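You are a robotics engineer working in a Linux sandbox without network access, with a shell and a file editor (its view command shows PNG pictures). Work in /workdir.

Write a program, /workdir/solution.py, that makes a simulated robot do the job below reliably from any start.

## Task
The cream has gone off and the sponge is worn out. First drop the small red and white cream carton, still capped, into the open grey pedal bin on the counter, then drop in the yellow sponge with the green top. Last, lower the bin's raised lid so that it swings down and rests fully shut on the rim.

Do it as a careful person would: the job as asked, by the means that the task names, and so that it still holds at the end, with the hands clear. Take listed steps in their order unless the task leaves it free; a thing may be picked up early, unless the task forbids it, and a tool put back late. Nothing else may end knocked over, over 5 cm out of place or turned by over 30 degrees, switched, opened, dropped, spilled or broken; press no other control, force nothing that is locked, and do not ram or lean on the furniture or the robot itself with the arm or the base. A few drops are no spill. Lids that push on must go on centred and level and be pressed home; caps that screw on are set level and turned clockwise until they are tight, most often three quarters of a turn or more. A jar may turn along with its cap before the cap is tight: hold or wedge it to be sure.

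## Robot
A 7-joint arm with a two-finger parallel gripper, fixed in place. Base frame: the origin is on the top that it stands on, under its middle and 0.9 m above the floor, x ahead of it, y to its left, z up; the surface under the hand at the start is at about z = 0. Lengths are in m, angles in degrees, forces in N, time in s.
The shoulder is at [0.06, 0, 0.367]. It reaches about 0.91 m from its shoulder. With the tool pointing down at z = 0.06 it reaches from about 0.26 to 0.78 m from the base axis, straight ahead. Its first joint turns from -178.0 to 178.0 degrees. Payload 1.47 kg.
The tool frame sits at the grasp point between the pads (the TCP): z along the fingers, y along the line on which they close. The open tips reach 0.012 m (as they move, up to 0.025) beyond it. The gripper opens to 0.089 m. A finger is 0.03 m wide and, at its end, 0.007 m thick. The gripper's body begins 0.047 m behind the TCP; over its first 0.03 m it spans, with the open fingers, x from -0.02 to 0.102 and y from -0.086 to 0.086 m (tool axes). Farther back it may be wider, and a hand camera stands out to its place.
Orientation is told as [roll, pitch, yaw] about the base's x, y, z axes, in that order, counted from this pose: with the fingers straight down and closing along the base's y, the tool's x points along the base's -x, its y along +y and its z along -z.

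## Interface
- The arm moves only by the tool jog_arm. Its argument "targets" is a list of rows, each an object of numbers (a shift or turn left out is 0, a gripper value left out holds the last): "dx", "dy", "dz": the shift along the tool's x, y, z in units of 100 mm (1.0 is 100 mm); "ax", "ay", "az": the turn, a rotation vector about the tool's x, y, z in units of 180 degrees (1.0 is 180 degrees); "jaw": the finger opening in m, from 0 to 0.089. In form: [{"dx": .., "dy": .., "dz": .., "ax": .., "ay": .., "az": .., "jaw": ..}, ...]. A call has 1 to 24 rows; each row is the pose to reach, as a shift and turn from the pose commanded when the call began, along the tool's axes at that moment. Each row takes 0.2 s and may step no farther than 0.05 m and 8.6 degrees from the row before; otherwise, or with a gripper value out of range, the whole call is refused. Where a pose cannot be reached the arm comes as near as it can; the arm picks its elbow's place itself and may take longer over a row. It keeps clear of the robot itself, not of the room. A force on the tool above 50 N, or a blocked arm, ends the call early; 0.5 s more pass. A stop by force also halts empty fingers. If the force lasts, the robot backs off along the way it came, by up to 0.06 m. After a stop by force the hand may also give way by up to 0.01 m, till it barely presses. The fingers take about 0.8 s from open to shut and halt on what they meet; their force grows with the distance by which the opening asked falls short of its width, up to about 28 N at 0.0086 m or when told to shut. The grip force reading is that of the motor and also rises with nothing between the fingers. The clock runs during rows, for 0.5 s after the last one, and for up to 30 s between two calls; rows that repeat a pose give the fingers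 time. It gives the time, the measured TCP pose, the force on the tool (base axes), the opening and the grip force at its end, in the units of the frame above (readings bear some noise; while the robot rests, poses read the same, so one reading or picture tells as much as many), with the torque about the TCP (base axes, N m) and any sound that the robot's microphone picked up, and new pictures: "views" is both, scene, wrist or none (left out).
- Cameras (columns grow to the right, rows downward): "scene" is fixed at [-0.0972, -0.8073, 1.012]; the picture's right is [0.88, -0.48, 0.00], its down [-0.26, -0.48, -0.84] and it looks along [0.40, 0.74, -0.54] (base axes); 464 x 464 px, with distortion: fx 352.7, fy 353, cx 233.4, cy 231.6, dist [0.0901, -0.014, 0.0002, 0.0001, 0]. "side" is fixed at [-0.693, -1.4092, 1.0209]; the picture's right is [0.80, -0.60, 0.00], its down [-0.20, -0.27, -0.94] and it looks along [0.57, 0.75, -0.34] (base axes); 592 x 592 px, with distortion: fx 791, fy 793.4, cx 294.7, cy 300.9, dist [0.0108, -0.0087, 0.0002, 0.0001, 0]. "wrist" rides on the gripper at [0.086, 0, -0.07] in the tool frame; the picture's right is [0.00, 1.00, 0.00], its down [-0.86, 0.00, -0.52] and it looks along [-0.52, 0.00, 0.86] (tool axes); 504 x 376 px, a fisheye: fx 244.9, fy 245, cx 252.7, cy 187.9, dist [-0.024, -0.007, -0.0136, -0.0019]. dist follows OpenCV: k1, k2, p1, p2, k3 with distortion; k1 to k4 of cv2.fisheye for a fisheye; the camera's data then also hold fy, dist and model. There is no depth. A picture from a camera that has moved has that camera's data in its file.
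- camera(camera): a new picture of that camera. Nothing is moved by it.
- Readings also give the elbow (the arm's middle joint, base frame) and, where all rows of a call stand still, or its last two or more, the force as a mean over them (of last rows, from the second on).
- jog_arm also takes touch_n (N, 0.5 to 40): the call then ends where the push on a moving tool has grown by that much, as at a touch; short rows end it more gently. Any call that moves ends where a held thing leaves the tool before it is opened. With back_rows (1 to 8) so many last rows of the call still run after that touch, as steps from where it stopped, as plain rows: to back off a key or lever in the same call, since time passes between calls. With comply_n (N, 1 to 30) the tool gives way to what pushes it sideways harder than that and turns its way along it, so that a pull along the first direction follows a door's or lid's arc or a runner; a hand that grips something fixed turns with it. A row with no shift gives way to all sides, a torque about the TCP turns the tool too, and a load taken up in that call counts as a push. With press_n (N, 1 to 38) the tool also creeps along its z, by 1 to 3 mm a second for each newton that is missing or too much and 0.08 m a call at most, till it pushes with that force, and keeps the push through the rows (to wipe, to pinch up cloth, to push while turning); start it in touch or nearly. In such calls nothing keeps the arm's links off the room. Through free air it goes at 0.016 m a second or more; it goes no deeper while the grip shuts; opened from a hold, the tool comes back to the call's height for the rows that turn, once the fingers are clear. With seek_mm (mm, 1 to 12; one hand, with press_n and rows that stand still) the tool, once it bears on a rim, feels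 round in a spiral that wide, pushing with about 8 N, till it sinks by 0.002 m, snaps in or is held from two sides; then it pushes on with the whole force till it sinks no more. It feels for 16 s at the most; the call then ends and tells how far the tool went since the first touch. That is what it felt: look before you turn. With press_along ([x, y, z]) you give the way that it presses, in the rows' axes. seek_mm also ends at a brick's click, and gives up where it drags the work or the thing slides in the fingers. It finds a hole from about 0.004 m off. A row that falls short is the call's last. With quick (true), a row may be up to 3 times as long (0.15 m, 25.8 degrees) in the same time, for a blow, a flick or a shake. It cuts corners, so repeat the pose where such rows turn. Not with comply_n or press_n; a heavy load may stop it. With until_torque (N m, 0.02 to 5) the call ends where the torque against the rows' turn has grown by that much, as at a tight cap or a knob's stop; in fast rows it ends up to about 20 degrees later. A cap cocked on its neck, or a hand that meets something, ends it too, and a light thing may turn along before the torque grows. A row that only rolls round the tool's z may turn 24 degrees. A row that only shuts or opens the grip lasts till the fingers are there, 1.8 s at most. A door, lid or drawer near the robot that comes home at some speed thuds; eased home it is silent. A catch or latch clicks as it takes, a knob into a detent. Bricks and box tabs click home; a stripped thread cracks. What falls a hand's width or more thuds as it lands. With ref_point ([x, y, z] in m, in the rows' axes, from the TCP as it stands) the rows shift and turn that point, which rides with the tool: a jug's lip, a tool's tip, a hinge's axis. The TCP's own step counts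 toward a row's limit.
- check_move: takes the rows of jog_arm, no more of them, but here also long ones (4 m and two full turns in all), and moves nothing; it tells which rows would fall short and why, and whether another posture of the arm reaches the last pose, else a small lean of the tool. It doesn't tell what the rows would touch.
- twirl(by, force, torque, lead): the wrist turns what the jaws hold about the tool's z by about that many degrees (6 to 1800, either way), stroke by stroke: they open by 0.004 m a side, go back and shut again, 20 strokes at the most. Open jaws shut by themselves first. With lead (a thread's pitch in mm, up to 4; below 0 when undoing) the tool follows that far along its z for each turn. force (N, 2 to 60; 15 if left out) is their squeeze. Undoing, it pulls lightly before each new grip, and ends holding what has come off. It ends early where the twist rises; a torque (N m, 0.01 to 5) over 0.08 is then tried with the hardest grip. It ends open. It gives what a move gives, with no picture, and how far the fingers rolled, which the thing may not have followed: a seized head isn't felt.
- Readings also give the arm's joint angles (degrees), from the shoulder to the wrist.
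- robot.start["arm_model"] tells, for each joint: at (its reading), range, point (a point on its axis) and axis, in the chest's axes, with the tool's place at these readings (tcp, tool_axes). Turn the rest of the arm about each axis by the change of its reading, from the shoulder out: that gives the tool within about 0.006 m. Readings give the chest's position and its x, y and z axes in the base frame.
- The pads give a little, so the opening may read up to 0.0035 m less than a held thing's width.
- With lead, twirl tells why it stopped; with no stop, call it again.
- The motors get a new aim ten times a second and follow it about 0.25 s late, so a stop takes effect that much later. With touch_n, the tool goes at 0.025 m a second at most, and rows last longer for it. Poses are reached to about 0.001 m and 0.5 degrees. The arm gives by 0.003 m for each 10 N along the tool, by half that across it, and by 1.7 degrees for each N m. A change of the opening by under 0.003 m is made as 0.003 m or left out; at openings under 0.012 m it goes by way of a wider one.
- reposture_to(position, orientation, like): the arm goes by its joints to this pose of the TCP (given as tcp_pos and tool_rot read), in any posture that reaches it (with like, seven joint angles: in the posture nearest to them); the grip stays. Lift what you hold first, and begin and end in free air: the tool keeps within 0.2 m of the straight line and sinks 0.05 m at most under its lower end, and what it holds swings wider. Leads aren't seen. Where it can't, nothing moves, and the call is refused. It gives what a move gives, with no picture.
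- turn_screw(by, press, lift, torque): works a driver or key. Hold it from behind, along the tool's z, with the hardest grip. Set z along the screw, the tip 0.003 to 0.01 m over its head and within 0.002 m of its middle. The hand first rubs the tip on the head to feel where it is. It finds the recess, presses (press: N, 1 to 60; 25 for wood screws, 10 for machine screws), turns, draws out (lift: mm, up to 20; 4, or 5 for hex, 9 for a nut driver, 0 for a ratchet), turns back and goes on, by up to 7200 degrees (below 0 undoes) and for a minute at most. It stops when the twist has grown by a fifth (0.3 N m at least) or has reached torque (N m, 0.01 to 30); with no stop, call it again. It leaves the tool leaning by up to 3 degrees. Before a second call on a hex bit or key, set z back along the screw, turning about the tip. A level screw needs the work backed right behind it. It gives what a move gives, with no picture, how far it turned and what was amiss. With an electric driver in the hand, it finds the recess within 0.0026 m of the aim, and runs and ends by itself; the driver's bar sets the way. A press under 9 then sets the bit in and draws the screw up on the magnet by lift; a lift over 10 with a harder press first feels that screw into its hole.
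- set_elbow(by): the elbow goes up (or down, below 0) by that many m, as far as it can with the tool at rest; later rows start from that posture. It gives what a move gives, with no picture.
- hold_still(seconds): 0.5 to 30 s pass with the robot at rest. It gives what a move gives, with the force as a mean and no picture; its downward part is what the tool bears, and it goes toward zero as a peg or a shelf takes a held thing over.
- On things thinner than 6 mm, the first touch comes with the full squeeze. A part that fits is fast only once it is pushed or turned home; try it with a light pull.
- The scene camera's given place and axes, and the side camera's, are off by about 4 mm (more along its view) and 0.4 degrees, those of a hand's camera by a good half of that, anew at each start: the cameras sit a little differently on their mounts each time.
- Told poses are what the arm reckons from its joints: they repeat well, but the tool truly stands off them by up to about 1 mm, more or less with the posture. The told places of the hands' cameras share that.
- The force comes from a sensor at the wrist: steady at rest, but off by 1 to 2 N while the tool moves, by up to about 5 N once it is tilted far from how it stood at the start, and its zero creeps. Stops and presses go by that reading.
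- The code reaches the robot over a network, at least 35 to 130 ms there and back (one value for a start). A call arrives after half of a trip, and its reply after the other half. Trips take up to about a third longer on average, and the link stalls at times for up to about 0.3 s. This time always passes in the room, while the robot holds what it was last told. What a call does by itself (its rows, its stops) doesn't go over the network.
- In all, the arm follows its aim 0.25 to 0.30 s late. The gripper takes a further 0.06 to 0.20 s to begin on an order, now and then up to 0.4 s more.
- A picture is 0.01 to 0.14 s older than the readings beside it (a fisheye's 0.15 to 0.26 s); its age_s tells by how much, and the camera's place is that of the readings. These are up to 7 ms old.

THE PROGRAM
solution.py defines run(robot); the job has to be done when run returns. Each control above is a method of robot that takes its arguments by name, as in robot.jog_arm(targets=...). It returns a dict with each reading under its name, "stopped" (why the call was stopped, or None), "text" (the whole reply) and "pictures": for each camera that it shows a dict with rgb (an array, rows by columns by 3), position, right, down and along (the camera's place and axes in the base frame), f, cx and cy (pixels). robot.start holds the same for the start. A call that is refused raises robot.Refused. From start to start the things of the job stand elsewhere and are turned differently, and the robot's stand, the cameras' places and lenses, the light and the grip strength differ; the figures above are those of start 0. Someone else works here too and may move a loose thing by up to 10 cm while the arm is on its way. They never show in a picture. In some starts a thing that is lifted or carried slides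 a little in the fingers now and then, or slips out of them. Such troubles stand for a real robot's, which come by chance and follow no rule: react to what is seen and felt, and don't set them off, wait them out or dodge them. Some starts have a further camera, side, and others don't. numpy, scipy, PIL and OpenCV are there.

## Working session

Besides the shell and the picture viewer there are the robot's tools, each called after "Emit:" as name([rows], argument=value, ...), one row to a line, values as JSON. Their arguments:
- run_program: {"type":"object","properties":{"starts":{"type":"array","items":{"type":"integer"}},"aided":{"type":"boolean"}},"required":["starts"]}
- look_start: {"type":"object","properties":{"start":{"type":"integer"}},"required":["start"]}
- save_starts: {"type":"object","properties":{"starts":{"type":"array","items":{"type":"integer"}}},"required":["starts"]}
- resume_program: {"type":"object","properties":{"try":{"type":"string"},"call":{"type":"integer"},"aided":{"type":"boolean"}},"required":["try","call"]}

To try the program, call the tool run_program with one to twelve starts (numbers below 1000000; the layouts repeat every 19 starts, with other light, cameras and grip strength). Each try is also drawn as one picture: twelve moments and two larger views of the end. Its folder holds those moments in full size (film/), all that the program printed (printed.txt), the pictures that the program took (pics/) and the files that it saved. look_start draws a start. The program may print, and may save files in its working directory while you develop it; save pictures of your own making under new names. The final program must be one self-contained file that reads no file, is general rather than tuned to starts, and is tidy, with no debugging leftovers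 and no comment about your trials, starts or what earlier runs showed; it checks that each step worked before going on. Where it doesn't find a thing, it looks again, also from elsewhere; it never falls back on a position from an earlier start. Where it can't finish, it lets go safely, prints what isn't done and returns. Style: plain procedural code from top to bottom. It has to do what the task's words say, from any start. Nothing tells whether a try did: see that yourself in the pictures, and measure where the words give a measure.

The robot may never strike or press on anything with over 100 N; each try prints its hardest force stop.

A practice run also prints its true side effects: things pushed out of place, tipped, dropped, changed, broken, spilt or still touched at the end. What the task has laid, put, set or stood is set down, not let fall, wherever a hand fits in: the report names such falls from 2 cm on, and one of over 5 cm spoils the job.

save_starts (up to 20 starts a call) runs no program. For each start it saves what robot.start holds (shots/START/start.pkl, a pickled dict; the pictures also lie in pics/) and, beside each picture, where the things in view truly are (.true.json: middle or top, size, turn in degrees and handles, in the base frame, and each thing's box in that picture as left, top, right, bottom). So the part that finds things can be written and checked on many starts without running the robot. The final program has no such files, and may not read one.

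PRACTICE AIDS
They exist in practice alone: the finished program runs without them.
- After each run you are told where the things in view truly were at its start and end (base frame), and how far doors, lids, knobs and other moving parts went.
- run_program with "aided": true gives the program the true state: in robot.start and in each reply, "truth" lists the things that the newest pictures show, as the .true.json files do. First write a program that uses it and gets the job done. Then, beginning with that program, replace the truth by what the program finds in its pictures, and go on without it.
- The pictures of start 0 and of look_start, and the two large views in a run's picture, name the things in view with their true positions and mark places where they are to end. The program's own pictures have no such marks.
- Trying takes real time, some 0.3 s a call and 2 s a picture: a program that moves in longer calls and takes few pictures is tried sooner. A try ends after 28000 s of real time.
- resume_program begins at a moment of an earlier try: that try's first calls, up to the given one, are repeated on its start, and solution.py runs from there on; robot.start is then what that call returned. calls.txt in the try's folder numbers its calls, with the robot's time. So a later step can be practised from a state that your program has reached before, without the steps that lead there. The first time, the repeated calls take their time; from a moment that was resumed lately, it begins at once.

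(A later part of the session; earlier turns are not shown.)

```bash
cd /workdir; cat src/a_head.py src/b_kin.py src/f_move.py
```

```text
"""Drop the cream carton, then the sponge, into the pedal bin and shut its lid.

The bin, its lid, the counter's corner and the two things are found by fitting their shapes to the pictures.
Every move is checked beforehand against a model of the arm and of what stands round it.
Lengths are in m, angles in radians, places in the base frame unless a comment says otherwise.
"""
import cv2
import numpy as np
from scipy.sparse.csgraph import dijkstra
from scipy.spatial.transform import Rotation

UP = np.array([0.0, 0.0, 1.0])
TOOL_DOWN = np.diag([-1.0, 1.0, -1.0])
OPEN = 0.089
RANDOM = np.random.default_rng(0)
# Joint angles (degrees) between which the arm is neither stretched out, bent far back nor folded onto its own hand.
EASY_RANGE = np.array([[-180, -47, -180, 33, -180, -75, -180], [180, 180, 180, 180, 180, 150, 180]])[..., None]
SWEEP = np.array([0.6, 0.6, 0.4, 0.45, 0.2, 0.25, 0.08])        # about how far each joint swings the arm, per radian

TIP_REACH = 0.024                     # from the TCP to the shut fingers' tips
HOVER = 0.10                          # how far short of a grasp the hand stops to look
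LIFT = 0.07
SPONGE_SQUEEZE = 0.6                  # the share of its width that it is squeezed to; any harder and it rolls over
EMPTY = 0.002                         # shut fingers that read less than this hold nothing

BIN_RADIUS, BODY_RADIUS, LID_RADIUS = 0.125, 0.122, 0.127
BIN_HEIGHT, RIM_HEIGHT, BAND_HEIGHT, FOOT_HEIGHT, HINGE_HEIGHT = 0.345, 0.343, 0.332, 0.016, 0.349
TAB_END = 0.271                       # from the hinge to the end of the lid's tab
LID_OPEN = np.radians(94)
LID_ANGLES = np.radians([94, 0, 85, 76])        # where the lid can come to rest
BIN_SEEN = 0.38                       # the share of its outline that has to show

SIZE = {"carton": np.array([0.057, 0.057, 0.117]), "sponge": np.array([0.089, 0.060, 0.032])}
LIES = {"carton": (0, 1), "sponge": (0, 1, 2)}                  # quarter turns by which a thing may lie tipped

# The arm as balls: link (7 is the tool), middle in the link's frame, radius.
ARM_BALLS = np.array([
    [0, 0, 0, 0, .052], [0, 0, .07, 0, .055],
    [1, 0, .075, .055, .055], [1, 0, .07, .11, .055], [1, 0, .01, .11, .055], [1, 0, 0, .18, .048],
    [2, 0, 0, -.06, .048], [2, .0525, .025, 0, .05], [2, .0525, -.02, 0, .05],
    [3, 0, -.06, 0, .05], [3, -.04, -.065, .045, .048], [3, -.0775, -.055, .085, .052],
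    [3, -.0775, 0, .085, .052], [3, -.0775, 0, .14, .048],
    [4, 0, 0, -.16, .048], [4, 0, -.025, -.12, .04], [4, 0, -.055, -.08, .036], [4, 0, -.06, -.04, .036],
    [4, 0, -.05, 0, .042], [4, 0, .015, 0, .045],
    [5, -.04, 0, 0, .048], [5, -.076, 0, -.005, .048], [5, -.076, 0, .045, .043], [5, -.076, 0, .09, .043],
    [7, 0, -.016, -.12, .038], [7, 0, .016, -.12, .038], [7, 0, -.028, -.075, .031], [7, 0, .028, -.075, .031],
    [7, -.044, 0, -.10, .031], [7, .088, 0, -.082, .025], [7, .058, 0, -.108, .018]])

# The robot's plate, its pedestal, its camera mast and the mast's head: middle and half sizes.
STAND_BOXES = [(0, .04, .085, .145, .17, .018), (0, .04, .035, .10, .10, .035),
               (-.106, .17, .48, .03, .03, .40), (-.06, .17, .84, .065, .06, .06)]

# The kitchen's furniture, from the counter's front corner at the side wall (x inward, y along the counter):
# x, y, half sizes in x and y, height, skew.
COUNTER_DEPTH = 0.88
KITCHEN_BOXES = [(.76, .50, .07, .185, .462, .19),       # spice rack
                 (.645, .56, .06, .06, .085, 0),         # basket
                 (.755, .142, .12, .09, .027, 0),        # scale
                 (.55, .02, .05, .025, .18, 0),          # socket and plug
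                 (.62, 1.24, .28, .50, .20, 0),          # slow cooker
                 (.60, 1.50, .30, .50, .32, 0),          # crockery
                 (.83, 1.30, .07, .60, .44, 0)]          # window sill

ARM = {}        # the arm's geometry, from robot.start
NOW = {}        # the newest readings
WORLD = {}      # what the pictures have shown: bin, room, carton, sponge


# ---------------------------------------------------------------- geometry of the arm

def turn(vector):
    return Rotation.from_rotvec(vector).as_matrix()


def unit(v):
    return v / (np.linalg.norm(v, axis=-1, keepdims=True) + 1e-12)


def level(angle):
    """Level unit vectors at these bearings."""
    return np.stack([np.cos(angle), np.sin(angle), np.zeros_like(angle)], -1)


def yawed(angle):
    return turn(np.asarray(angle)[..., None] * UP)


def load_arm(start):
    """Turn the given arm model back to where all joints read zero."""
    model, chest = start["arm_model"], np.array(start["chest position"])
    points = np.vstack([model["point"], model["tcp"]]) + chest
    axes, tool = unit(np.array(model["axis"])), np.array(model["tool_axes"]).T
    for j in range(7):
        back = turn(-np.radians(model["at"][j]) * axes[j])
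        points[j + 1:] = (points[j + 1:] - points[j]) @ back.T + points[j]
        axes[j + 1:] = axes[j + 1:] @ back.T
        tool = back @ tool
    skew = np.cross(np.eye(3), axes[:, None])
    ARM.update(points=points, axes=axes, skew=skew, skew2=skew @ skew, tool=Rotation.from_matrix(tool).as_matrix(),
               limits=np.radians(np.clip(np.array(model["range"]) + [4, -4], *EASY_RANGE)))


def link_frames(q):
    """Axes and origins of the seven links and the tool, for each row of joint angles."""
    q = np.atleast_2d(q)
    axes, origins = np.empty((len(q), 8, 3, 3)), np.empty((len(q), 8, 3))
    rot, origins[:, 0] = np.eye(3), ARM["points"][0]
    for j in range(7):
        angle = q[:, j, None, None]
        rot = rot @ (np.eye(3) + np.sin(angle) * ARM["skew"][j] + (1 - np.cos(angle)) * ARM["skew2"][j])
        axes[:, j] = rot
        origins[:, j + 1] = origins[:, j] + rot @ (ARM["points"][j + 1] - ARM["points"][j])
    axes[:, 7] = rot @ ARM["tool"]
    return axes, origins


def tool_pose(q):
    axes, origins = link_frames(q)
    return origins[0, 7], axes[0, 7]


def solve(pos, rot, q, rounds=30):
    """Joint angles near the rows of q that reach the tool poses, and which of them do."""
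    q = np.array(np.atleast_2d(q))
    for _ in range(rounds):
        axes, origins = link_frames(q)
        twist = Rotation.from_matrix(rot @ axes[:, 7].transpose(0, 2, 1)).as_rotvec()
        error = np.hstack([pos - origins[:, 7], 0.3 * twist])
        if np.abs(error).max() < 1e-4:
            break
        spin = np.einsum("njab,jb->nja", axes[:, :7], ARM["axes"])
        jac = np.concatenate([np.cross(spin, origins[:, 7:] - origins[:, :7]), 0.3 * spin], 2)
        step = (jac @ np.linalg.solve(jac.transpose(0, 2, 1) @ jac + 2e-4 * np.eye(6), error[..., None]))[..., 0]
        q += step * np.minimum(1, 0.5 / (np.abs(step).max(1, keepdims=True) + 1e-9))
        q = np.clip(q, ARM["limits"][:, 0], ARM["limits"][:, 1])
    return q, np.linalg.norm(error, axis=1) < 1e-3


def robot_balls(q, jaw, load=None):
    """Middles, radii and links of the balls that make up the arm (links 0-7), its fingers (8) and its load (9)."""
    fingers = [[8, x, side * (jaw / 2 + y), z - (OPEN - jaw) * k, r] for side in (-1, 1) for x, y, z, r, k in
               ((0, .022, -.058, .021, -.05), (0, .012, -.032, .016, -.13), (-.008, .005, -.012, .008, -.13),
                (.008, .005, -.012, .008, -.13), (-.009, .004, .006, .006, -.13), (.009, .004, .006, .006, -.13))]
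    balls = np.vstack([ARM_BALLS, fingers] + ([] if load is None else [np.c_[np.full(len(load), 9), load]]))
    link = balls[:, 0].astype(int)
    axes, origins = link_frames(q)
    middles = np.empty((len(axes), len(balls), 3), np.float32)
    for frame in range(8):
        part = np.minimum(link, 7) == frame
        middles[:, part] = origins[:, None, frame] + balls[part, 1:4] @ axes[:, frame].transpose(0, 2, 1)
    return middles, np.float32(balls[:, 4]), link


def load_balls(name, middle, axes):
    """Balls (x, y, z, radius) round a thing whose middle and axes are given in the tool frame."""
    if name == "carton":
        return np.c_[middle + np.outer([-.048, -.02, .01, .040], axes[:, 2]), np.full(4, .040)]
    flat = middle + np.array([[x, y, 0] for x in (-.028, 0, .028) for y in (-.014, .014)]) @ axes.T
    rolled = middle + np.outer([-.028, 0, .028], axes[:, 0]) + [0, 0, .025]      # as it may come to hang in the fingers
    return np.c_[np.vstack([flat, rolled]), np.full(9, .023)]


# ---------------------------------------------------------------- what is in the way

def lid_frame(bin_pose):
    """The hinge's middle, and the lid's axes: toward the tab, along the hinge, out of its top."""
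    x, y, bearing, angle = np.moveaxis(np.asarray(bin_pose, float), -1, 0)
    back = level(bearing)
    hinge = np.stack([x, y, np.full_like(x, HINGE_HEIGHT)], -1) + BIN_RADIUS * back
    cos, sin = np.cos(angle)[..., None], np.sin(angle)[..., None]
    along, top = sin * UP - cos * back, cos * UP + sin * back
    return hinge, np.stack([along, np.cross(top, along), top], -1)


def coordinates(points, origin, axes):
    """The points' x, y and z in another frame, each as an array."""
    local = np.float32(axes).T @ (points.reshape(-1, 3) - np.float32(origin)).T
    return local.reshape(3, *points.shape[:-1])


def outside(*beyond):
    """Distance from a box or a section, given how far past each pair of its sides a point lies."""
    return np.sqrt(sum(np.maximum(b, 0) ** 2 for b in beyond)) + np.minimum(np.maximum.reduce(beyond), 0)


def box_distance(points, middle, half, axes=np.eye(3)):
    return outside(*(np.abs(c) - float(h) for c, h in zip(coordinates(points, middle, axes), half)))


def lid_distance(points, bin_pose):
    along, across, above = coordinates(points, *lid_frame(bin_pose))
    radial = np.hypot(along - BIN_RADIUS, across)
    dome = 0.012 + 0.020 * np.clip(1 - (radial / BIN_RADIUS) ** 2, 0, 1)
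    disc = outside(radial - BIN_RADIUS - 0.003, np.maximum(above - dome, -0.004 - above))
    return np.minimum(disc, outside(np.abs(along - TAB_END + 0.015) - 0.015, np.abs(across) - 0.04,
                                    np.abs(above - 0.002) - 0.004))


def in_room(points):
    """How far the points lie inward from the counter's front edge and out from the side wall, and how high."""
    x, y, bearing = WORLD["room"]
    return coordinates(points, [x, y, 0], yawed(bearing))


def room_distance(points, ignore):
    """Distance of the points from all that stands on the counter, and from the walls."""
    found = [np.ones(points.shape[:-1], np.float32)]
    if "room" in WORLD:
        inward, along, height = in_room(points)
        found += [along, COUNTER_DEPTH - inward]
        found += [outside(np.abs(inward + skew * (along - y) - x) - half_x, np.abs(along - y) - half_y, height - top)
                  for x, y, half_x, half_y, top, skew in KITCHEN_BOXES]
    if "bin" in WORLD:
        x, y, bearing, _ = WORLD["bin"]
        back, side, height = coordinates(points, [x, y, 0], yawed(bearing))
        radial = np.hypot(back, side)
        found.append(outside(np.abs(radial - BIN_RADIUS + 0.004) - 0.005, height - BIN_HEIGHT))
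        found.append(outside(np.abs(back + 0.145) - 0.03, np.abs(side) - 0.045, height - 0.035))      # the pedal
        if WORLD["lid"] == "unsure":
            found.append(outside(radial - 0.19, np.abs(height - 0.485) - 0.14))
        elif WORLD["lid"] == "swung":
            found += [lid_distance(points, [x, y, bearing, angle]) for angle in np.linspace(0, LID_OPEN, 8)]
        elif "lid" not in ignore:
            found.append(lid_distance(points, WORLD["bin"]))
    for name in SIZE:
        if name in WORLD and name not in ignore:
            middle, axes = WORLD[name]
            found.append(box_distance(points, middle, SIZE[name] / 2 + [0, 0, 0.016 * (name == "carton")], axes))
    return np.minimum.reduce(found)


def margins(q, jaw, load=None, ignore=()):
    """For each posture, the room to spare toward the kitchen, the counter's top, the stand and the arm itself."""
    middles, radii, link = robot_balls(q, jaw, load)
    x, y, z = coordinates(middles, np.zeros(3), np.eye(3))
    parts = [link < 5, link < 8]
    spare = room_distance(middles, ignore) - radii - np.select(parts, [0.022, 0.012], 0.004)
    counter = z - radii - np.where(link < 8, 0.012, -1 if "counter" in ignore else 0.004)
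    column = outside(np.hypot(x - 0.06, y) - 0.05, z - 0.33) + (link < 3)
    stand = [outside(np.abs(x - a) - da, np.abs(y - b) - db, np.abs(z - c) - dc) for a, b, c, da, db, dc in STAND_BOXES]
    stand = np.minimum.reduce(stand + [column]) - radii - np.select(parts, [0.035, 0.02], 0.008) + (link < 2)
    first, second = np.nonzero(((link[:, None] < 2) & (link > 3)) | ((link[:, None] < 4) & (link > 4))
                               | ((link[:, None] == 4) & (link > 6)))
    keep = (radii[second] > 0.01) | ((link[first] < 2) & (radii[second] < 0.007))
    first, second = first[keep], second[keep]
    own = np.sqrt(sum((c[:, first] - c[:, second]) ** 2 for c in (x, y, z))) - radii[first] - radii[second]
    own = np.where(link[first] == 4, 3 * (own - 0.008), own - 0.025)
    return np.stack([part.min(1) for part in (spare, counter, stand, own)], 1)


def clearance(q, jaw, load=None, ignore=()):
    """The least room to spare once each part has its safety margin; below zero is unsafe."""
    return margins(q, jaw, load, ignore).min(1)


# ---------------------------------------------------------------- moving and looking

def note(reply):
    """Keep the readings of a reply."""
    rot = Rotation.from_euler("xyz", reply["tool_rot"], degrees=True).as_matrix() @ TOOL_DOWN
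    NOW.update(q=np.radians(reply["joint angles"]), pos=np.array(reply["tcp_pos"]), rot=rot, gap=reply["finger_gap"],
               grip=reply["gripper_force"], stopped=reply["stopped"])
    return reply


def look(robot, *cameras):
    return [make_view(robot.camera(camera=name)["pictures"][name], NOW["q"], NOW["gap"], NOW["load"]) for name in cameras]


def glide(robot, poses, step=0.02, **options):
    """Take the tool along straight lines through the poses; False if it was stopped on the way."""
    points, (last_pos, last_rot) = [], (NOW["pos"], NOW["rot"])
    for pos, rot in poses:
        twist = Rotation.from_matrix(rot @ last_rot.T).as_rotvec()
        rows = int(max(np.linalg.norm(pos - last_pos) / step, np.linalg.norm(twist) / (5 * step))) + 1
        points += [(last_pos + k / rows * (pos - last_pos), turn(k / rows * twist) @ last_rot) for k in range(1, rows + 1)]
        last_pos, last_rot = pos, rot
    for first in range(0, len(points), 24):
        targets = []
        for pos, rot in points[first:first + 24]:
            row = np.r_[10 * (pos - NOW["pos"]) @ NOW["rot"], Rotation.from_matrix(NOW["rot"].T @ rot).as_rotvec() / np.pi]
            targets.append(dict(zip(("dx", "dy", "dz", "ax", "ay", "az"), row.tolist())))
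        try:
            note(robot.jog_arm(targets=targets, **options))
        except robot.Refused:
            return False
        if NOW["stopped"]:
            return False
    return np.linalg.norm(NOW["pos"] - last_pos) < 0.012


def set_jaw(robot, jaw):
    NOW["jaw"] = float(jaw)
    note(robot.jog_arm(targets=[{"jaw": NOW["jaw"]}] * 3))


def let_go(robot):
    set_jaw(robot, OPEN)
    NOW["load"] = None


def slipped(robot):
    """Whether the load has left the fingers; a light hold that has gone slack is tightened first."""
    if NOW["load"] is None:
        return False
    if NOW["gap"] < NOW["jaw"] + EMPTY / 2 and NOW["jaw"] > 0:
        set_jaw(robot, 0)
    return NOW["gap"] < EMPTY or "left the tool" in (NOW["stopped"] or "")


def joint_move(robot, q):
    """Go straight by the joints to a posture, in parts that keep the tool near straight lines."""
    start = NOW["q"]
    for parts in range(1, 9):
        fine = start + np.linspace(0, 1, 2 * parts + 1)[:, None] * (q - start)
        path = link_frames(fine)[1][:, 7]
        ends = np.stack([path[:-1:2], path[2::2]])
        if (np.abs(q - start)[:6].max() / parts < 1.3 and np.linalg.norm(path[1::2] - ends.mean(0), axis=1).max() < 0.09
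                and (ends[..., 2].min(0) - path[1::2, 2]).max() < 0.02):
            break
    for posture in fine[2::2]:
        pos, rot = tool_pose(posture)
        try:
            note(robot.reposture_to(position=pos.tolist(), like=np.degrees(posture).tolist(),
                                    orientation=Rotation.from_matrix(rot @ TOOL_DOWN).as_euler("xyz", degrees=True).tolist()))
        except robot.Refused:
            return False
        if NOW["stopped"] or effort(NOW["q"], posture) > 0.2 or slipped(robot):
            return False
    return True


def travel(robot, goals, costs, params):
    """Go by a safe way to one of the goals and give its parameters, or None."""
    for _ in range(4 if len(goals) else 0):
        way, index = find_way(goals, costs, NOW["gap"], NOW["load"])
        if way is None:
            break
        if all(joint_move(robot, q) for q in way[1:]):
            return params[index][None]
        if NOW["stopped"] or slipped(robot):
            break
        costs = costs + (np.arange(len(goals)) == index)
    return None
```

```bash
cd /workdir; cat src/c_see.py src/d_things.py
```

```text
# ---------------------------------------------------------------- pictures

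def project(view, points):
    """Pixel places of the points, and which of them lie in the picture."""
    local = (points - view["position"]).astype(np.float32) @ view["axes"]
    x, y, z = local[..., 0], local[..., 1], local[..., 2]
    k = view["dist"]
    if view["fisheye"]:
        radius = np.hypot(x, y) + 1e-9
        angle = np.arctan2(radius, z)
        inside, a2 = angle < 1.04, angle * angle
        scale = angle * (1 + a2 * (k[0] + a2 * (k[1] + a2 * (k[2] + a2 * k[3])))) / radius
    else:
        depth = np.maximum(z, 1e-3)
        r2 = np.minimum((x * x + y * y) / (depth * depth), 3.0)
        inside, scale = r2 < 3.0, (1 + r2 * (k[0] + r2 * (k[1] + r2 * k[4]))) / depth
    u, v = view["f"] * x * scale + view["cx"], view["fy"] * y * scale + view["cy"]
    rows, columns = view["rgb"].shape[:2]
    return np.stack([u, v], -1), inside & (u > 2) & (v > 2) & (u < columns - 3) & (v < rows - 3)


def pixel_rays(view, pixels):
    matrix = np.array([[view["f"], 0, view["cx"]], [0, view["fy"], view["cy"]], [0, 0, 1.0]])
    undistort = cv2.fisheye.undistortPoints if view["fisheye"] else cv2.undistortPoints
    flat = undistort(np.array(pixels, float).reshape(-1, 1, 2), matrix, np.array(view["dist"])).reshape(-1, 2)
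    return unit(np.c_[flat, np.ones(len(flat))]) @ view["axes"].T


def sample(image, pixels, how=cv2.INTER_LINEAR):
    flat = pixels.reshape(-1, 2).astype(np.float32)
    padded = np.vstack([flat, np.zeros((-len(flat) % 1024, 2), np.float32)]).reshape(-1, 1024, 2)
    values = cv2.remap(image, padded, None, how, borderMode=cv2.BORDER_REPLICATE)
    return values.reshape(-1, *image.shape[2:])[:len(flat)].reshape(pixels.shape[:-1] + image.shape[2:])


def make_view(picture, q, jaw, load=None):
    """A picture with its camera's data, and for each pixel how far off the robot itself blocks the sight."""
    view = {key: float(picture[key]) for key in ("f", "cx", "cy")}
    view.update(rgb=np.asarray(picture["rgb"])[..., :3], position=np.array(picture["position"], float),
                fy=float(picture.get("fy", picture["f"])), fisheye=picture.get("model") == "fisheye",
                dist=[float(k) for k in picture.get("dist", [0] * 5)], edges={},
                axes=np.array([picture["right"], picture["down"], picture["along"]], np.float32).T)
    rows, columns = view["rgb"].shape[:2]
    rays = pixel_rays(view, np.mgrid[1.5:columns:4, 1.5:rows:4].T)
    middles, radii, _ = robot_balls(q, jaw, load)
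    posts = [[x, y, z, r] for x, y, r, top in ((.06, 0, .052, .37), (-.106, .17, .032, .86))
             for z in np.arange(0.12, top, 0.035)] + [[-.06, .17, .84, .06]]
    balls = np.vstack([np.c_[middles[0], radii], posts])
    offset = balls[:, :3] - view["position"]
    distance = np.linalg.norm(offset, axis=1)
    along = rays @ offset.T
    hit = (along > 0) & (distance ** 2 - along ** 2 < (balls[:, 3] + 0.002) ** 2) & (distance > balls[:, 3] + 0.015)
    blocked = np.where(hit, along, 9.0).min(1)
    for box in np.array(STAND_BOXES[:2]):
        ends = [(box[:3] + side * box[3:] - view["position"]) / (rays + 1e-9) for side in (-1, 1)]
        enter, leave = np.minimum(*ends).max(1), np.maximum(*ends).min(1)
        blocked = np.where((0 < enter) & (enter < leave), np.minimum(blocked, enter), blocked)
    blocked = blocked.reshape(len(np.arange(1.5, rows, 4)), -1).astype(np.float32)
    view["blocked"] = cv2.resize(blocked, (columns, rows), interpolation=cv2.INTER_NEAREST)
    view["log"] = np.log(cv2.GaussianBlur(view["rgb"].astype(np.float32), (0, 0), 0.7) + 10)
    view["dim"] = np.log(0.28 * np.percentile(view["rgb"][..., 1], 85) + 10)
    view["weight"] = 3 if np.linalg.norm(view["position"] - tool_pose(q)[0]) < 0.15 else 1
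    return view


def in_sight(view, points):
    """Pixel places of the points, and which of them are in the picture and not behind the robot."""
    pixels, inside = project(view, points)
    offset = points - view["position"]
    free = sample(view["blocked"], pixels, cv2.INTER_NEAREST) ** 2 > np.einsum("...i,...i", offset, offset)
    return pixels, inside & free


def behind_lid(eye, points, bin_pose):
    hinge, axes = lid_frame(bin_pose)
    start = np.einsum("...i,...ij->...j", eye - hinge, axes)[..., None, :]
    end = (points - hinge[..., None, :]) @ axes
    share = start[..., 2] / (start[..., 2] - end[..., 2] + 1e-9)
    crossing = start + share[..., None] * (end - start)
    return (share > 0) & (share < 0.99) & (np.hypot(crossing[..., 0] - BIN_RADIUS, crossing[..., 1]) < BIN_RADIUS)


def behind_body(eye, points, middle):
    """Which points the bin's body hides from the eye."""
    start, way = eye[:2] - np.asarray(middle)[..., None, :2], points - eye
    a = way[..., 0] ** 2 + way[..., 1] ** 2 + 1e-9
    b = (start * way[..., :2]).sum(-1) / a
    square = b * b - ((start * start).sum(-1) - (BIN_RADIUS - 0.004) ** 2) / a
    enter, leave = -b - np.sqrt(np.abs(square)), np.minimum(-b + np.sqrt(np.abs(square)), 1)
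    return (square > 0) & (enter < 1) & (leave > 0) & (eye[2] + leave * way[..., 2] < BIN_HEIGHT - 0.01)


def edge_field(view, blur):
    """For each pixel the way its edge runs (as a doubled angle), scaled to about 1 at any clear edge."""
    if blur not in view["edges"]:
        dx, dy = (cv2.Sobel(view["log"], cv2.CV_32F, *order) / 8 for order in ((1, 0), (0, 1)))
        xx, yy, xy = (dx * dx).mean(2), (dy * dy).mean(2), (dx * dy).mean(2)
        power = cv2.GaussianBlur(xx + yy, (0, 0), 1.5)
        floor = 3 * np.median(power[view["rgb"].max(2) > 8]) + 0.015 ** 2
        field = np.dstack([xx - yy, 2 * xy]) / (0.3 * (xx + yy) + 0.7 * power + floor)[..., None]
        view["edges"][blur] = cv2.GaussianBlur(field, (0, 0), blur) * np.float32(np.hypot(1, blur / 1.5))
    return view["edges"][blur]


def edge_match(view, points, tangents, shown, blur):
    """How well the picture's edges run along the outline at each point (0 where unseen), and which are seen."""
    pixels, seen = in_sight(view, points)
    way = project(view, points + 0.004 * tangents)[0] - pixels
    dx, dy = way[..., 0], way[..., 1]
    field = sample(edge_field(view, blur), pixels)
    agreement = (field[..., 0] * (dy * dy - dx * dx) - 2 * field[..., 1] * dx * dy) / (dx * dx + dy * dy + 1e-6)
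    strength = np.hypot(field[..., 0], field[..., 1])
    seen &= shown
    return np.where(seen, np.clip(3 * agreement - 2 * strength, -0.15, 1.3), 0), seen


def body_outline(eye, poses, count):
    """Points and tangents on the rim, the foot and the two flanks of a bin at each pose."""
    middle = np.c_[poses[:, :2], np.zeros(len(poses))][:, None]
    toward = eye - middle
    facing = np.arctan2(toward[..., 1], toward[..., 0])
    spread = np.arccos(np.minimum(LID_RADIUS / np.hypot(toward[..., 0], toward[..., 1]), 1))
    round_about = facing + np.linspace(-np.pi, np.pi, 2 * count, endpoint=False)
    front = facing + spread * np.linspace(-1, 1, count // 2)
    flanks = facing + spread * np.repeat([-1, 1], count // 2)
    flank_heights = np.tile(np.linspace(0.04, 0.31, count // 2), 2)
    angles = np.hstack([round_about, front, front, flanks])
    heights = np.r_[np.full(2 * count, RIM_HEIGHT), np.repeat([BAND_HEIGHT, FOOT_HEIGHT], count // 2), flank_heights]
    points = middle + BODY_RADIUS * level(angles) + heights[:, None] * UP
    tangents = level(angles + np.pi / 2)
    tangents[:, 3 * count:] = UP
    return points, tangents, (np.arange(4 * count) < 2 * count) | (spread > 0.35)


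def lid_outline(poses, count):
    """Points and tangents round the lid and along its tab."""
    angles = np.linspace(-3.05, 3.05, 2 * count)
    sides = [(side, back) for side in (-1, 1) for back in np.linspace(0.006, 0.019, count // 4)]
    local = np.vstack([[BIN_RADIUS, 0, 0.002] + LID_RADIUS * level(angles),
                       [[TAB_END, y, 0.002] for y in np.linspace(-0.025, 0.025, count // 2)],
                       [[TAB_END - back, side * (0.034 + 0.16 * back), 0.002] for side, back in sides]])
    ways = np.vstack([level(angles + np.pi / 2), np.tile([0, 1, 0], (count // 2, 1)),
                      [[-1, 0.16 * side, 0] for side, _ in sides]])
    hinge, axes = lid_frame(poses)
    return hinge[:, None] + local @ axes.transpose(0, 2, 1), ways @ axes.transpose(0, 2, 1)


def bin_match(views, poses, blur, count=24, with_lid=True):
    """How well bins at these poses (x, y, hinge's bearing, lid's angle) fit the pictures, and how much is seen."""
    total, amount = np.zeros(len(poses)), np.zeros(len(poses))
    for view in views:
        eye = view["position"]
        points, tangents, shown = body_outline(eye, poses, count)
        outlines = [(points, tangents, shown)]
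        if with_lid:
            lid_points, lid_tangents = lid_outline(poses, count)
            covered = np.where(poses[:, 3:] > 0, behind_lid(eye, points, poses), np.arange(4 * count) < 2 * count)
            outlines = [(points, tangents, shown & ~covered),
                        (lid_points, lid_tangents, ~behind_body(eye, lid_points, poses))]
        for outline in outlines:
            match, seen = edge_match(view, *outline, blur)
            total += view["weight"] * (match.sum(1) - 0.15 * seen.sum(1)) / count
            amount += view["weight"] * seen.sum(1) / count
    return total, amount


def bin_score(views, poses, blur, count=24):
    """The fit of the outline and of the bin's top, which is dark where it is open and light where the lid is seen."""
    score = bin_match(views, poses, blur, count)[0]
    points = np.c_[poses[:, :2], np.full(len(poses), BIN_HEIGHT)][:, None] + 0.06 * level(np.arange(8) * np.pi / 4)
    for view in views:
        pixels, seen = in_sight(view, points)
        tone = np.clip((sample(view["log"], pixels)[..., 1] - view["dim"]) / 0.4, -1, 1)
        lid = (poses[:, 3:] == 0) | behind_lid(view["position"], points, poses)
        if view["position"][2] > BIN_HEIGHT + 0.08:
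            score += 0.5 * view["weight"] * (np.where(lid, tone, -tone) * seen).mean(1)
    return score


def climb(score, best, spread, rounds=6, count=150):
    """Improve a guess by trying random neighbours in a shrinking range."""
    best, spread = np.array(best, float), np.array(spread, float)
    for _ in range(rounds):
        trials = np.vstack([best, best + spread * RANDOM.normal(size=(count, len(best)))])
        scores = score(trials)
        best, top = trials[scores.argmax()], scores.max()
        spread = spread * 0.6
    return best, top


def peaks(places, scores, apart, count):
    """The best few places that lie apart from each other."""
    found, scores = [], scores.copy()
    for _ in range(count):
        found.append(places[scores.argmax()])
        scores[np.linalg.norm(places[:, :2] - found[-1][:2], axis=1) < apart] = -np.inf
    return found


def bin_share(views, pose):
    """The share of the bin's outline at this pose that the pictures bear out."""
    score, amount = bin_match(views, pose[None], 0.8, 40)
    return score[0] / max(amount[0], 3.0) + 0.15


def fit_bin(views, near=None):
    """The bin's pose and its share; near is a place, or a whole pose, from which it hasn't gone far."""
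    angles = LID_ANGLES if "lid touched" in WORLD else LID_ANGLES[:2]
    if near is None:
        grid = np.mgrid[-0.5:0.95:0.012, -0.95:0.95:0.012].reshape(2, -1).T
        grid = grid[np.abs(np.hypot(*grid.T) - 0.6) < 0.35]
    else:
        grid = np.mgrid[-0.12:0.121:0.006, -0.12:0.121:0.006].reshape(2, -1).T + near[:2]
    scores = np.concatenate([bin_match(views, part, 2.5, 12, False)[0] for part in np.array_split(grid, 8)])
    bearings = np.radians(np.arange(0, 360, 3)) if np.size(near) < 3 else near[2] + np.radians(np.arange(-36, 37, 3))
    lids = np.vstack([np.c_[bearings, np.full(len(bearings), angle)] for angle in angles])
    results = []
    for place in peaks(grid, scores, 0.05, 4 if near is None else 2):
        place, _ = climb(lambda p: bin_match(views, p, 1.5, 16, False)[0], place, [.008, .008], 3, 40)
        poses = np.c_[np.tile(place, (len(lids), 1)), lids]
        scores = bin_score(views, poses, 2.5, 16)
        for part in np.split(np.arange(len(lids)), len(angles)):
            start = poses[part[scores[part].argmax()]]
            results.append(climb(lambda p: bin_score(views, p, 1.5), start, [.005, .005, .05, 0], 4, 60))
    pose = max(results, key=lambda result: result[1])[0]
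    pose = climb(lambda p: bin_match(views, p, 0.8, 40)[0], pose, [.003, .003, .02, 0], 5, 80)[0]
    return pose, bin_share(views, pose)


def fit_room(views, bin_pose):
    """The counter's front corner at the side wall (x, y, bearing inward): past both edges it gets lighter."""
    cell, reach = 0.005, 1.4
    grid = np.mgrid[-reach:reach:cell, -reach:reach:cell].T.astype(np.float32)
    points = np.dstack([grid, np.zeros(grid.shape[:2], np.float32)])
    field = np.zeros(grid.shape, np.float32)
    for view in views:
        pixels, seen = in_sight(view, points)
        seen &= ~behind_body(view["position"], points, bin_pose) & ~behind_lid(view["position"], points, bin_pose)
        seen &= (np.abs(grid - [0, 0.04]) > [0.17, 0.2]).any(2)
        light = cv2.GaussianBlur(sample(view["log"][..., 1].copy(), pixels), (0, 0), 1.2)
        slope = np.dstack([cv2.Sobel(light, cv2.CV_32F, *order) / 8 for order in ((1, 0), (0, 1))])
        slope /= np.sqrt((slope ** 2).sum(2, keepdims=True) + 0.12 ** 2)
        field += slope * cv2.erode(seen.astype(np.uint8), np.ones((7, 7)))[..., None]

    def score(rooms):
        inward, along = level(rooms[:, 2:])[..., :2], level(rooms[:, 2:] + np.pi / 2)[..., :2]
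        total = 0
        for way, out, length in ((inward, -along, 0.8), (along, -inward, 0.7)):
            line = rooms[:, None, :2] + way * np.linspace(0.02, length, 30)[:, None]
            total = total + length * (sample(field, (line + reach) / cell) * out).sum(2).mean(1)
        return total

    bearing, wall, front = np.mgrid[0:2 * np.pi:np.radians(2), 0.115:0.42:0.012, 0.10:0.35:0.012].reshape(3, -1)
    inward, along = level(bearing)[:, :2], level(bearing + np.pi / 2)[:, :2]
    rooms = np.c_[(along @ bin_pose[:2] - wall)[:, None] * along - front[:, None] * inward, bearing]
    rooms = rooms[(inward @ bin_pose[:2] + front > 0.1) & (wall - along @ bin_pose[:2] > 0.25)]
    scores = np.concatenate([score(part) for part in np.array_split(rooms, 8)])
    return climb(score, rooms[scores.argmax()], [.008, .008, .015], 5)


# ---------------------------------------------------------------- the carton and the sponge

def colour_maps(view):
    """For each pixel, from -1 to 1, how well it suits each kind of face (see face_points)."""
    if "colours" not in view:
        rgb = cv2.GaussianBlur(view["rgb"].astype(np.float32), (0, 0), 0.6)
        r, g, b = np.moveaxis(rgb, 2, 0)
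        spots = np.c_[np.mgrid[0.04:0.6:0.02, 0.04:0.7:0.02].reshape(2, -1).T, np.zeros(28 * 33)]
        spots = spots @ yawed(WORLD["room"][2]).T + [*WORLD["room"][:2], 0]
        pixels, seen = in_sight(view, spots)
        seen &= ~behind_body(view["position"], spots, WORLD["bin"])
        wood = np.percentile(sample(rgb, pixels[seen]), 60, axis=0) if seen.sum() > 20 else np.percentile(rgb, 35, (0, 1))
        red = np.clip(np.log((r + 12) / (np.maximum(g, b) + 12) / 1.95) / 0.2, -1, 1)
        pink = np.log((r + 6) / (g + 6)) - np.maximum(np.log((g + 6) / (b + 6)), 0)
        pink -= max(np.log((wood[0] + 6) * (wood[2] + 6) / (wood[1] + 6) ** 2), 0.1)
        pink = np.minimum((pink - 0.13) / 0.08, np.log((r + 6) / (wood[0] + 6) / 1.45) / 0.2)
        red = np.maximum(red, np.clip(pink, -1, 1))
        green = np.clip((np.log((g + 8) / (np.maximum(r, b) + 8)) - 0.03) / 0.12, -1, 1)
        light = np.clip(np.log((g + 6) / (wood[1] + 6) / 1.9) / 0.25, -1, 1)
        pale = np.log((g + 6) / (r + 6) * (wood[0] + 6) / (wood[1] + 6) / 1.15) / 0.15
        white = np.clip(pale, -1, np.clip((g - 150) / 40, 0.2, 1))
        yellow = np.minimum(np.clip(np.log((np.minimum(r, g) + 10) / (b + 10) / 1.45) / 0.15, -1, 1),
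                            np.clip(np.log((g + 10) / (r + 10) / 0.68) / 0.08, -1, 1))
        yellow = np.minimum(yellow, np.clip(light + 0.8, -1, 1))
        cap = np.maximum(yellow, np.clip((g - 225) / 15, -1, 1))
        bleached = np.minimum.reduce([(g - 175) / 25, (g - 0.86 * r) / 12, (g - b - 4) / 8])
        yellow = np.maximum(yellow, np.minimum(bleached, 1))
        view["colours"] = np.dstack([np.maximum(red, np.minimum(cap, 0)), cap, np.maximum.reduce([red, light, white]),
                                     green, np.maximum(yellow, green), yellow])
    return view["colours"]


def face_points(name, count):
    """Points over a thing's faces: places, normals, weights and the kind of face.

    Kinds: 0 red, 1 the cap, 2 printed card, 3 green, 4 yellow or green, 5 yellow.
    """
    size, rows = SIZE[name], []
    steps = (np.mgrid[:count, :count].reshape(2, -1).T + 0.5) / count - 0.5
    for axis in range(3):
        for side in (-1, 1):
            places = np.insert(steps, axis, side / 2, axis=1) * size
            weights = np.full(len(steps), size.prod() / size[axis] / len(steps))
            kinds = np.full(len(steps), 2 if name == "carton" else 5 if (axis, side) == (2, -1) else 4)
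            if (axis, side) == (2, 1):
                weights *= 2
                kinds[:] = 3 if name == "sponge" else np.where(np.hypot(*places[:, :2].T) < 0.02, 2, 0)
            rows.append(np.c_[places, np.tile(side * np.eye(3)[axis], (len(steps), 1)), weights, kinds])
    if name == "carton":
        rows.append([[x, y, size[2] / 2 + 0.015, 0, 0, 1, 4e-4, 1] for x in (-.005, .005) for y in (-.005, .005)])
    rows = np.vstack(rows)
    return rows[:, :3], rows[:, 3:6], rows[:, 6], rows[:, 7].astype(int)


def resting(name, places, lie):
    """Middles and axes of the thing at these places (x, y, turn), tipped over its x axis by lie quarter turns."""
    tipped = turn([lie * np.pi / 2, 0, 0])
    height = np.abs(tipped[2]) @ SIZE[name] / 2 + (0.016 if (name, lie) == ("carton", 2) else 0)
    return np.c_[places[:, :2], np.full(len(places), height)], yawed(places[:, 2]) @ tipped


def thing_match(views, name, places, lie, count=5):
    """How well the thing's colours fit the pictures at these places, and how much of it is seen."""
    local, normals, weights, kinds = face_points(name, count)
    middles, axes = resting(name, places, lie)
    points = middles[:, None] + local @ axes.transpose(0, 2, 1)
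    total, amount = np.zeros(len(places)), np.zeros(len(places))
    for view in views:
        eye = view["position"]
        sight = np.einsum("ni,nij->nj", eye - middles, axes)[:, None] - local
        pixels, seen = in_sight(view, points)
        seen &= ~behind_body(eye, points, WORLD["bin"]) & ~behind_lid(eye, points, WORLD["bin"])
        area = np.maximum((sight * normals).sum(2), 0) * weights * seen * view["f"] ** 2 / (sight ** 2).sum(2) ** 1.5
        share = area / np.sqrt(area.sum(1, keepdims=True) + 20) / 25
        maps = colour_maps(view)
        for kind in np.unique(kinds):
            part = kinds == kind
            total += (share[:, part] * sample(maps[..., kind].copy(), pixels[:, part])).sum(1)
        amount += share.sum(1)
    return total, amount


def spill(views, middle):
    """How much of the ground round a place is as yellow as an upturned sponge, from 0 to 1."""
    ring, found = middle + 0.075 * level(np.arange(24) * np.pi / 12), [0]
    for view in views:
        pixels, seen = in_sight(view, ring)
        found.append(np.mean(seen & (sample(colour_maps(view)[..., 5].copy(), pixels) > 0.1)))
    return max(found)


def fit_thing(views, name, near, lies):
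    """Places where the thing may be, best first: (score, share of the seen part that fits, middle, axes)."""
    grid = np.mgrid[0.0:0.86:0.01, 0.02:1.1:0.01].reshape(2, -1).T
    grid = np.c_[grid, np.full(len(grid), 0.02)] @ yawed(WORLD["room"][2]).T + [*WORLD["room"][:2], 0]
    grid = grid[(room_distance(grid, SIZE) > 0.012) & (np.hypot(*(grid[:, :2] - WORLD["bin"][:2]).T) > 0.14)]
    if near is not None:
        grid = grid[np.hypot(*(grid[:, :2] - near[:2]).T) < 0.16]
    results = []
    for lie in lies if len(grid) else []:
        middles, _ = resting(name, grid, lie)
        key = 0 if name == "carton" else 5 if lie == 2 else 3
        hint = np.zeros(len(grid))
        for view in views:
            middle = grid.mean(0) if near is None else near
            width = view["f"] * (0.03 if lie == 0 else 0.07) / np.linalg.norm(view["position"] - middle)
            nearby = cv2.blur((colour_maps(view)[..., key] > 0.2).astype(np.float32), (int(width) + 1,) * 2)
            pixels, seen = in_sight(view, middles * [1, 1, 2 if lie == 0 else 1])
            hint += np.sqrt(np.maximum(sample(nearby, pixels), 0)) * seen
        turns = np.arange(0, np.pi * (2 if lie == 1 else 0.5 if name == "carton" else 1), np.pi / 8)
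        offsets = np.mgrid[-2:3, -2:3].reshape(2, -1).T * (0.008 if lie == 0 else 0.018)
        for place in peaks(np.c_[grid[:, :2], hint], hint, 0.07, 4 if near is None else 2):
            if place[2] < 0.15:
                continue
            trials = np.array([[*(place[:2] + offset), angle] for offset in offsets for angle in turns])
            best = trials[thing_match(views, name, trials, lie, 4)[0].argmax()]
            best, _ = climb(lambda p: thing_match(views, name, p, lie, 6)[0], best, [.008, .008, .2], 4, 50)
            best, _ = climb(lambda p: thing_match(views, name, p, lie, 14)[0], best, [.002, .002, .06], 3, 30)
            score, amount = (value[0] for value in thing_match(views, name, best[None], lie, 14))
            middle, axes = (value[0] for value in resting(name, best[None], lie))
            if name == "sponge":
                score -= lie * amount * spill(views, middle)
            if np.hypot(*(grid - middle)[:, :2].T).min() < 0.015:
                results.append((score * (0.8 if lie else 1), score / max(amount, 0.3), middle, axes))
    return sorted(results, key=lambda result: -result[0])
```

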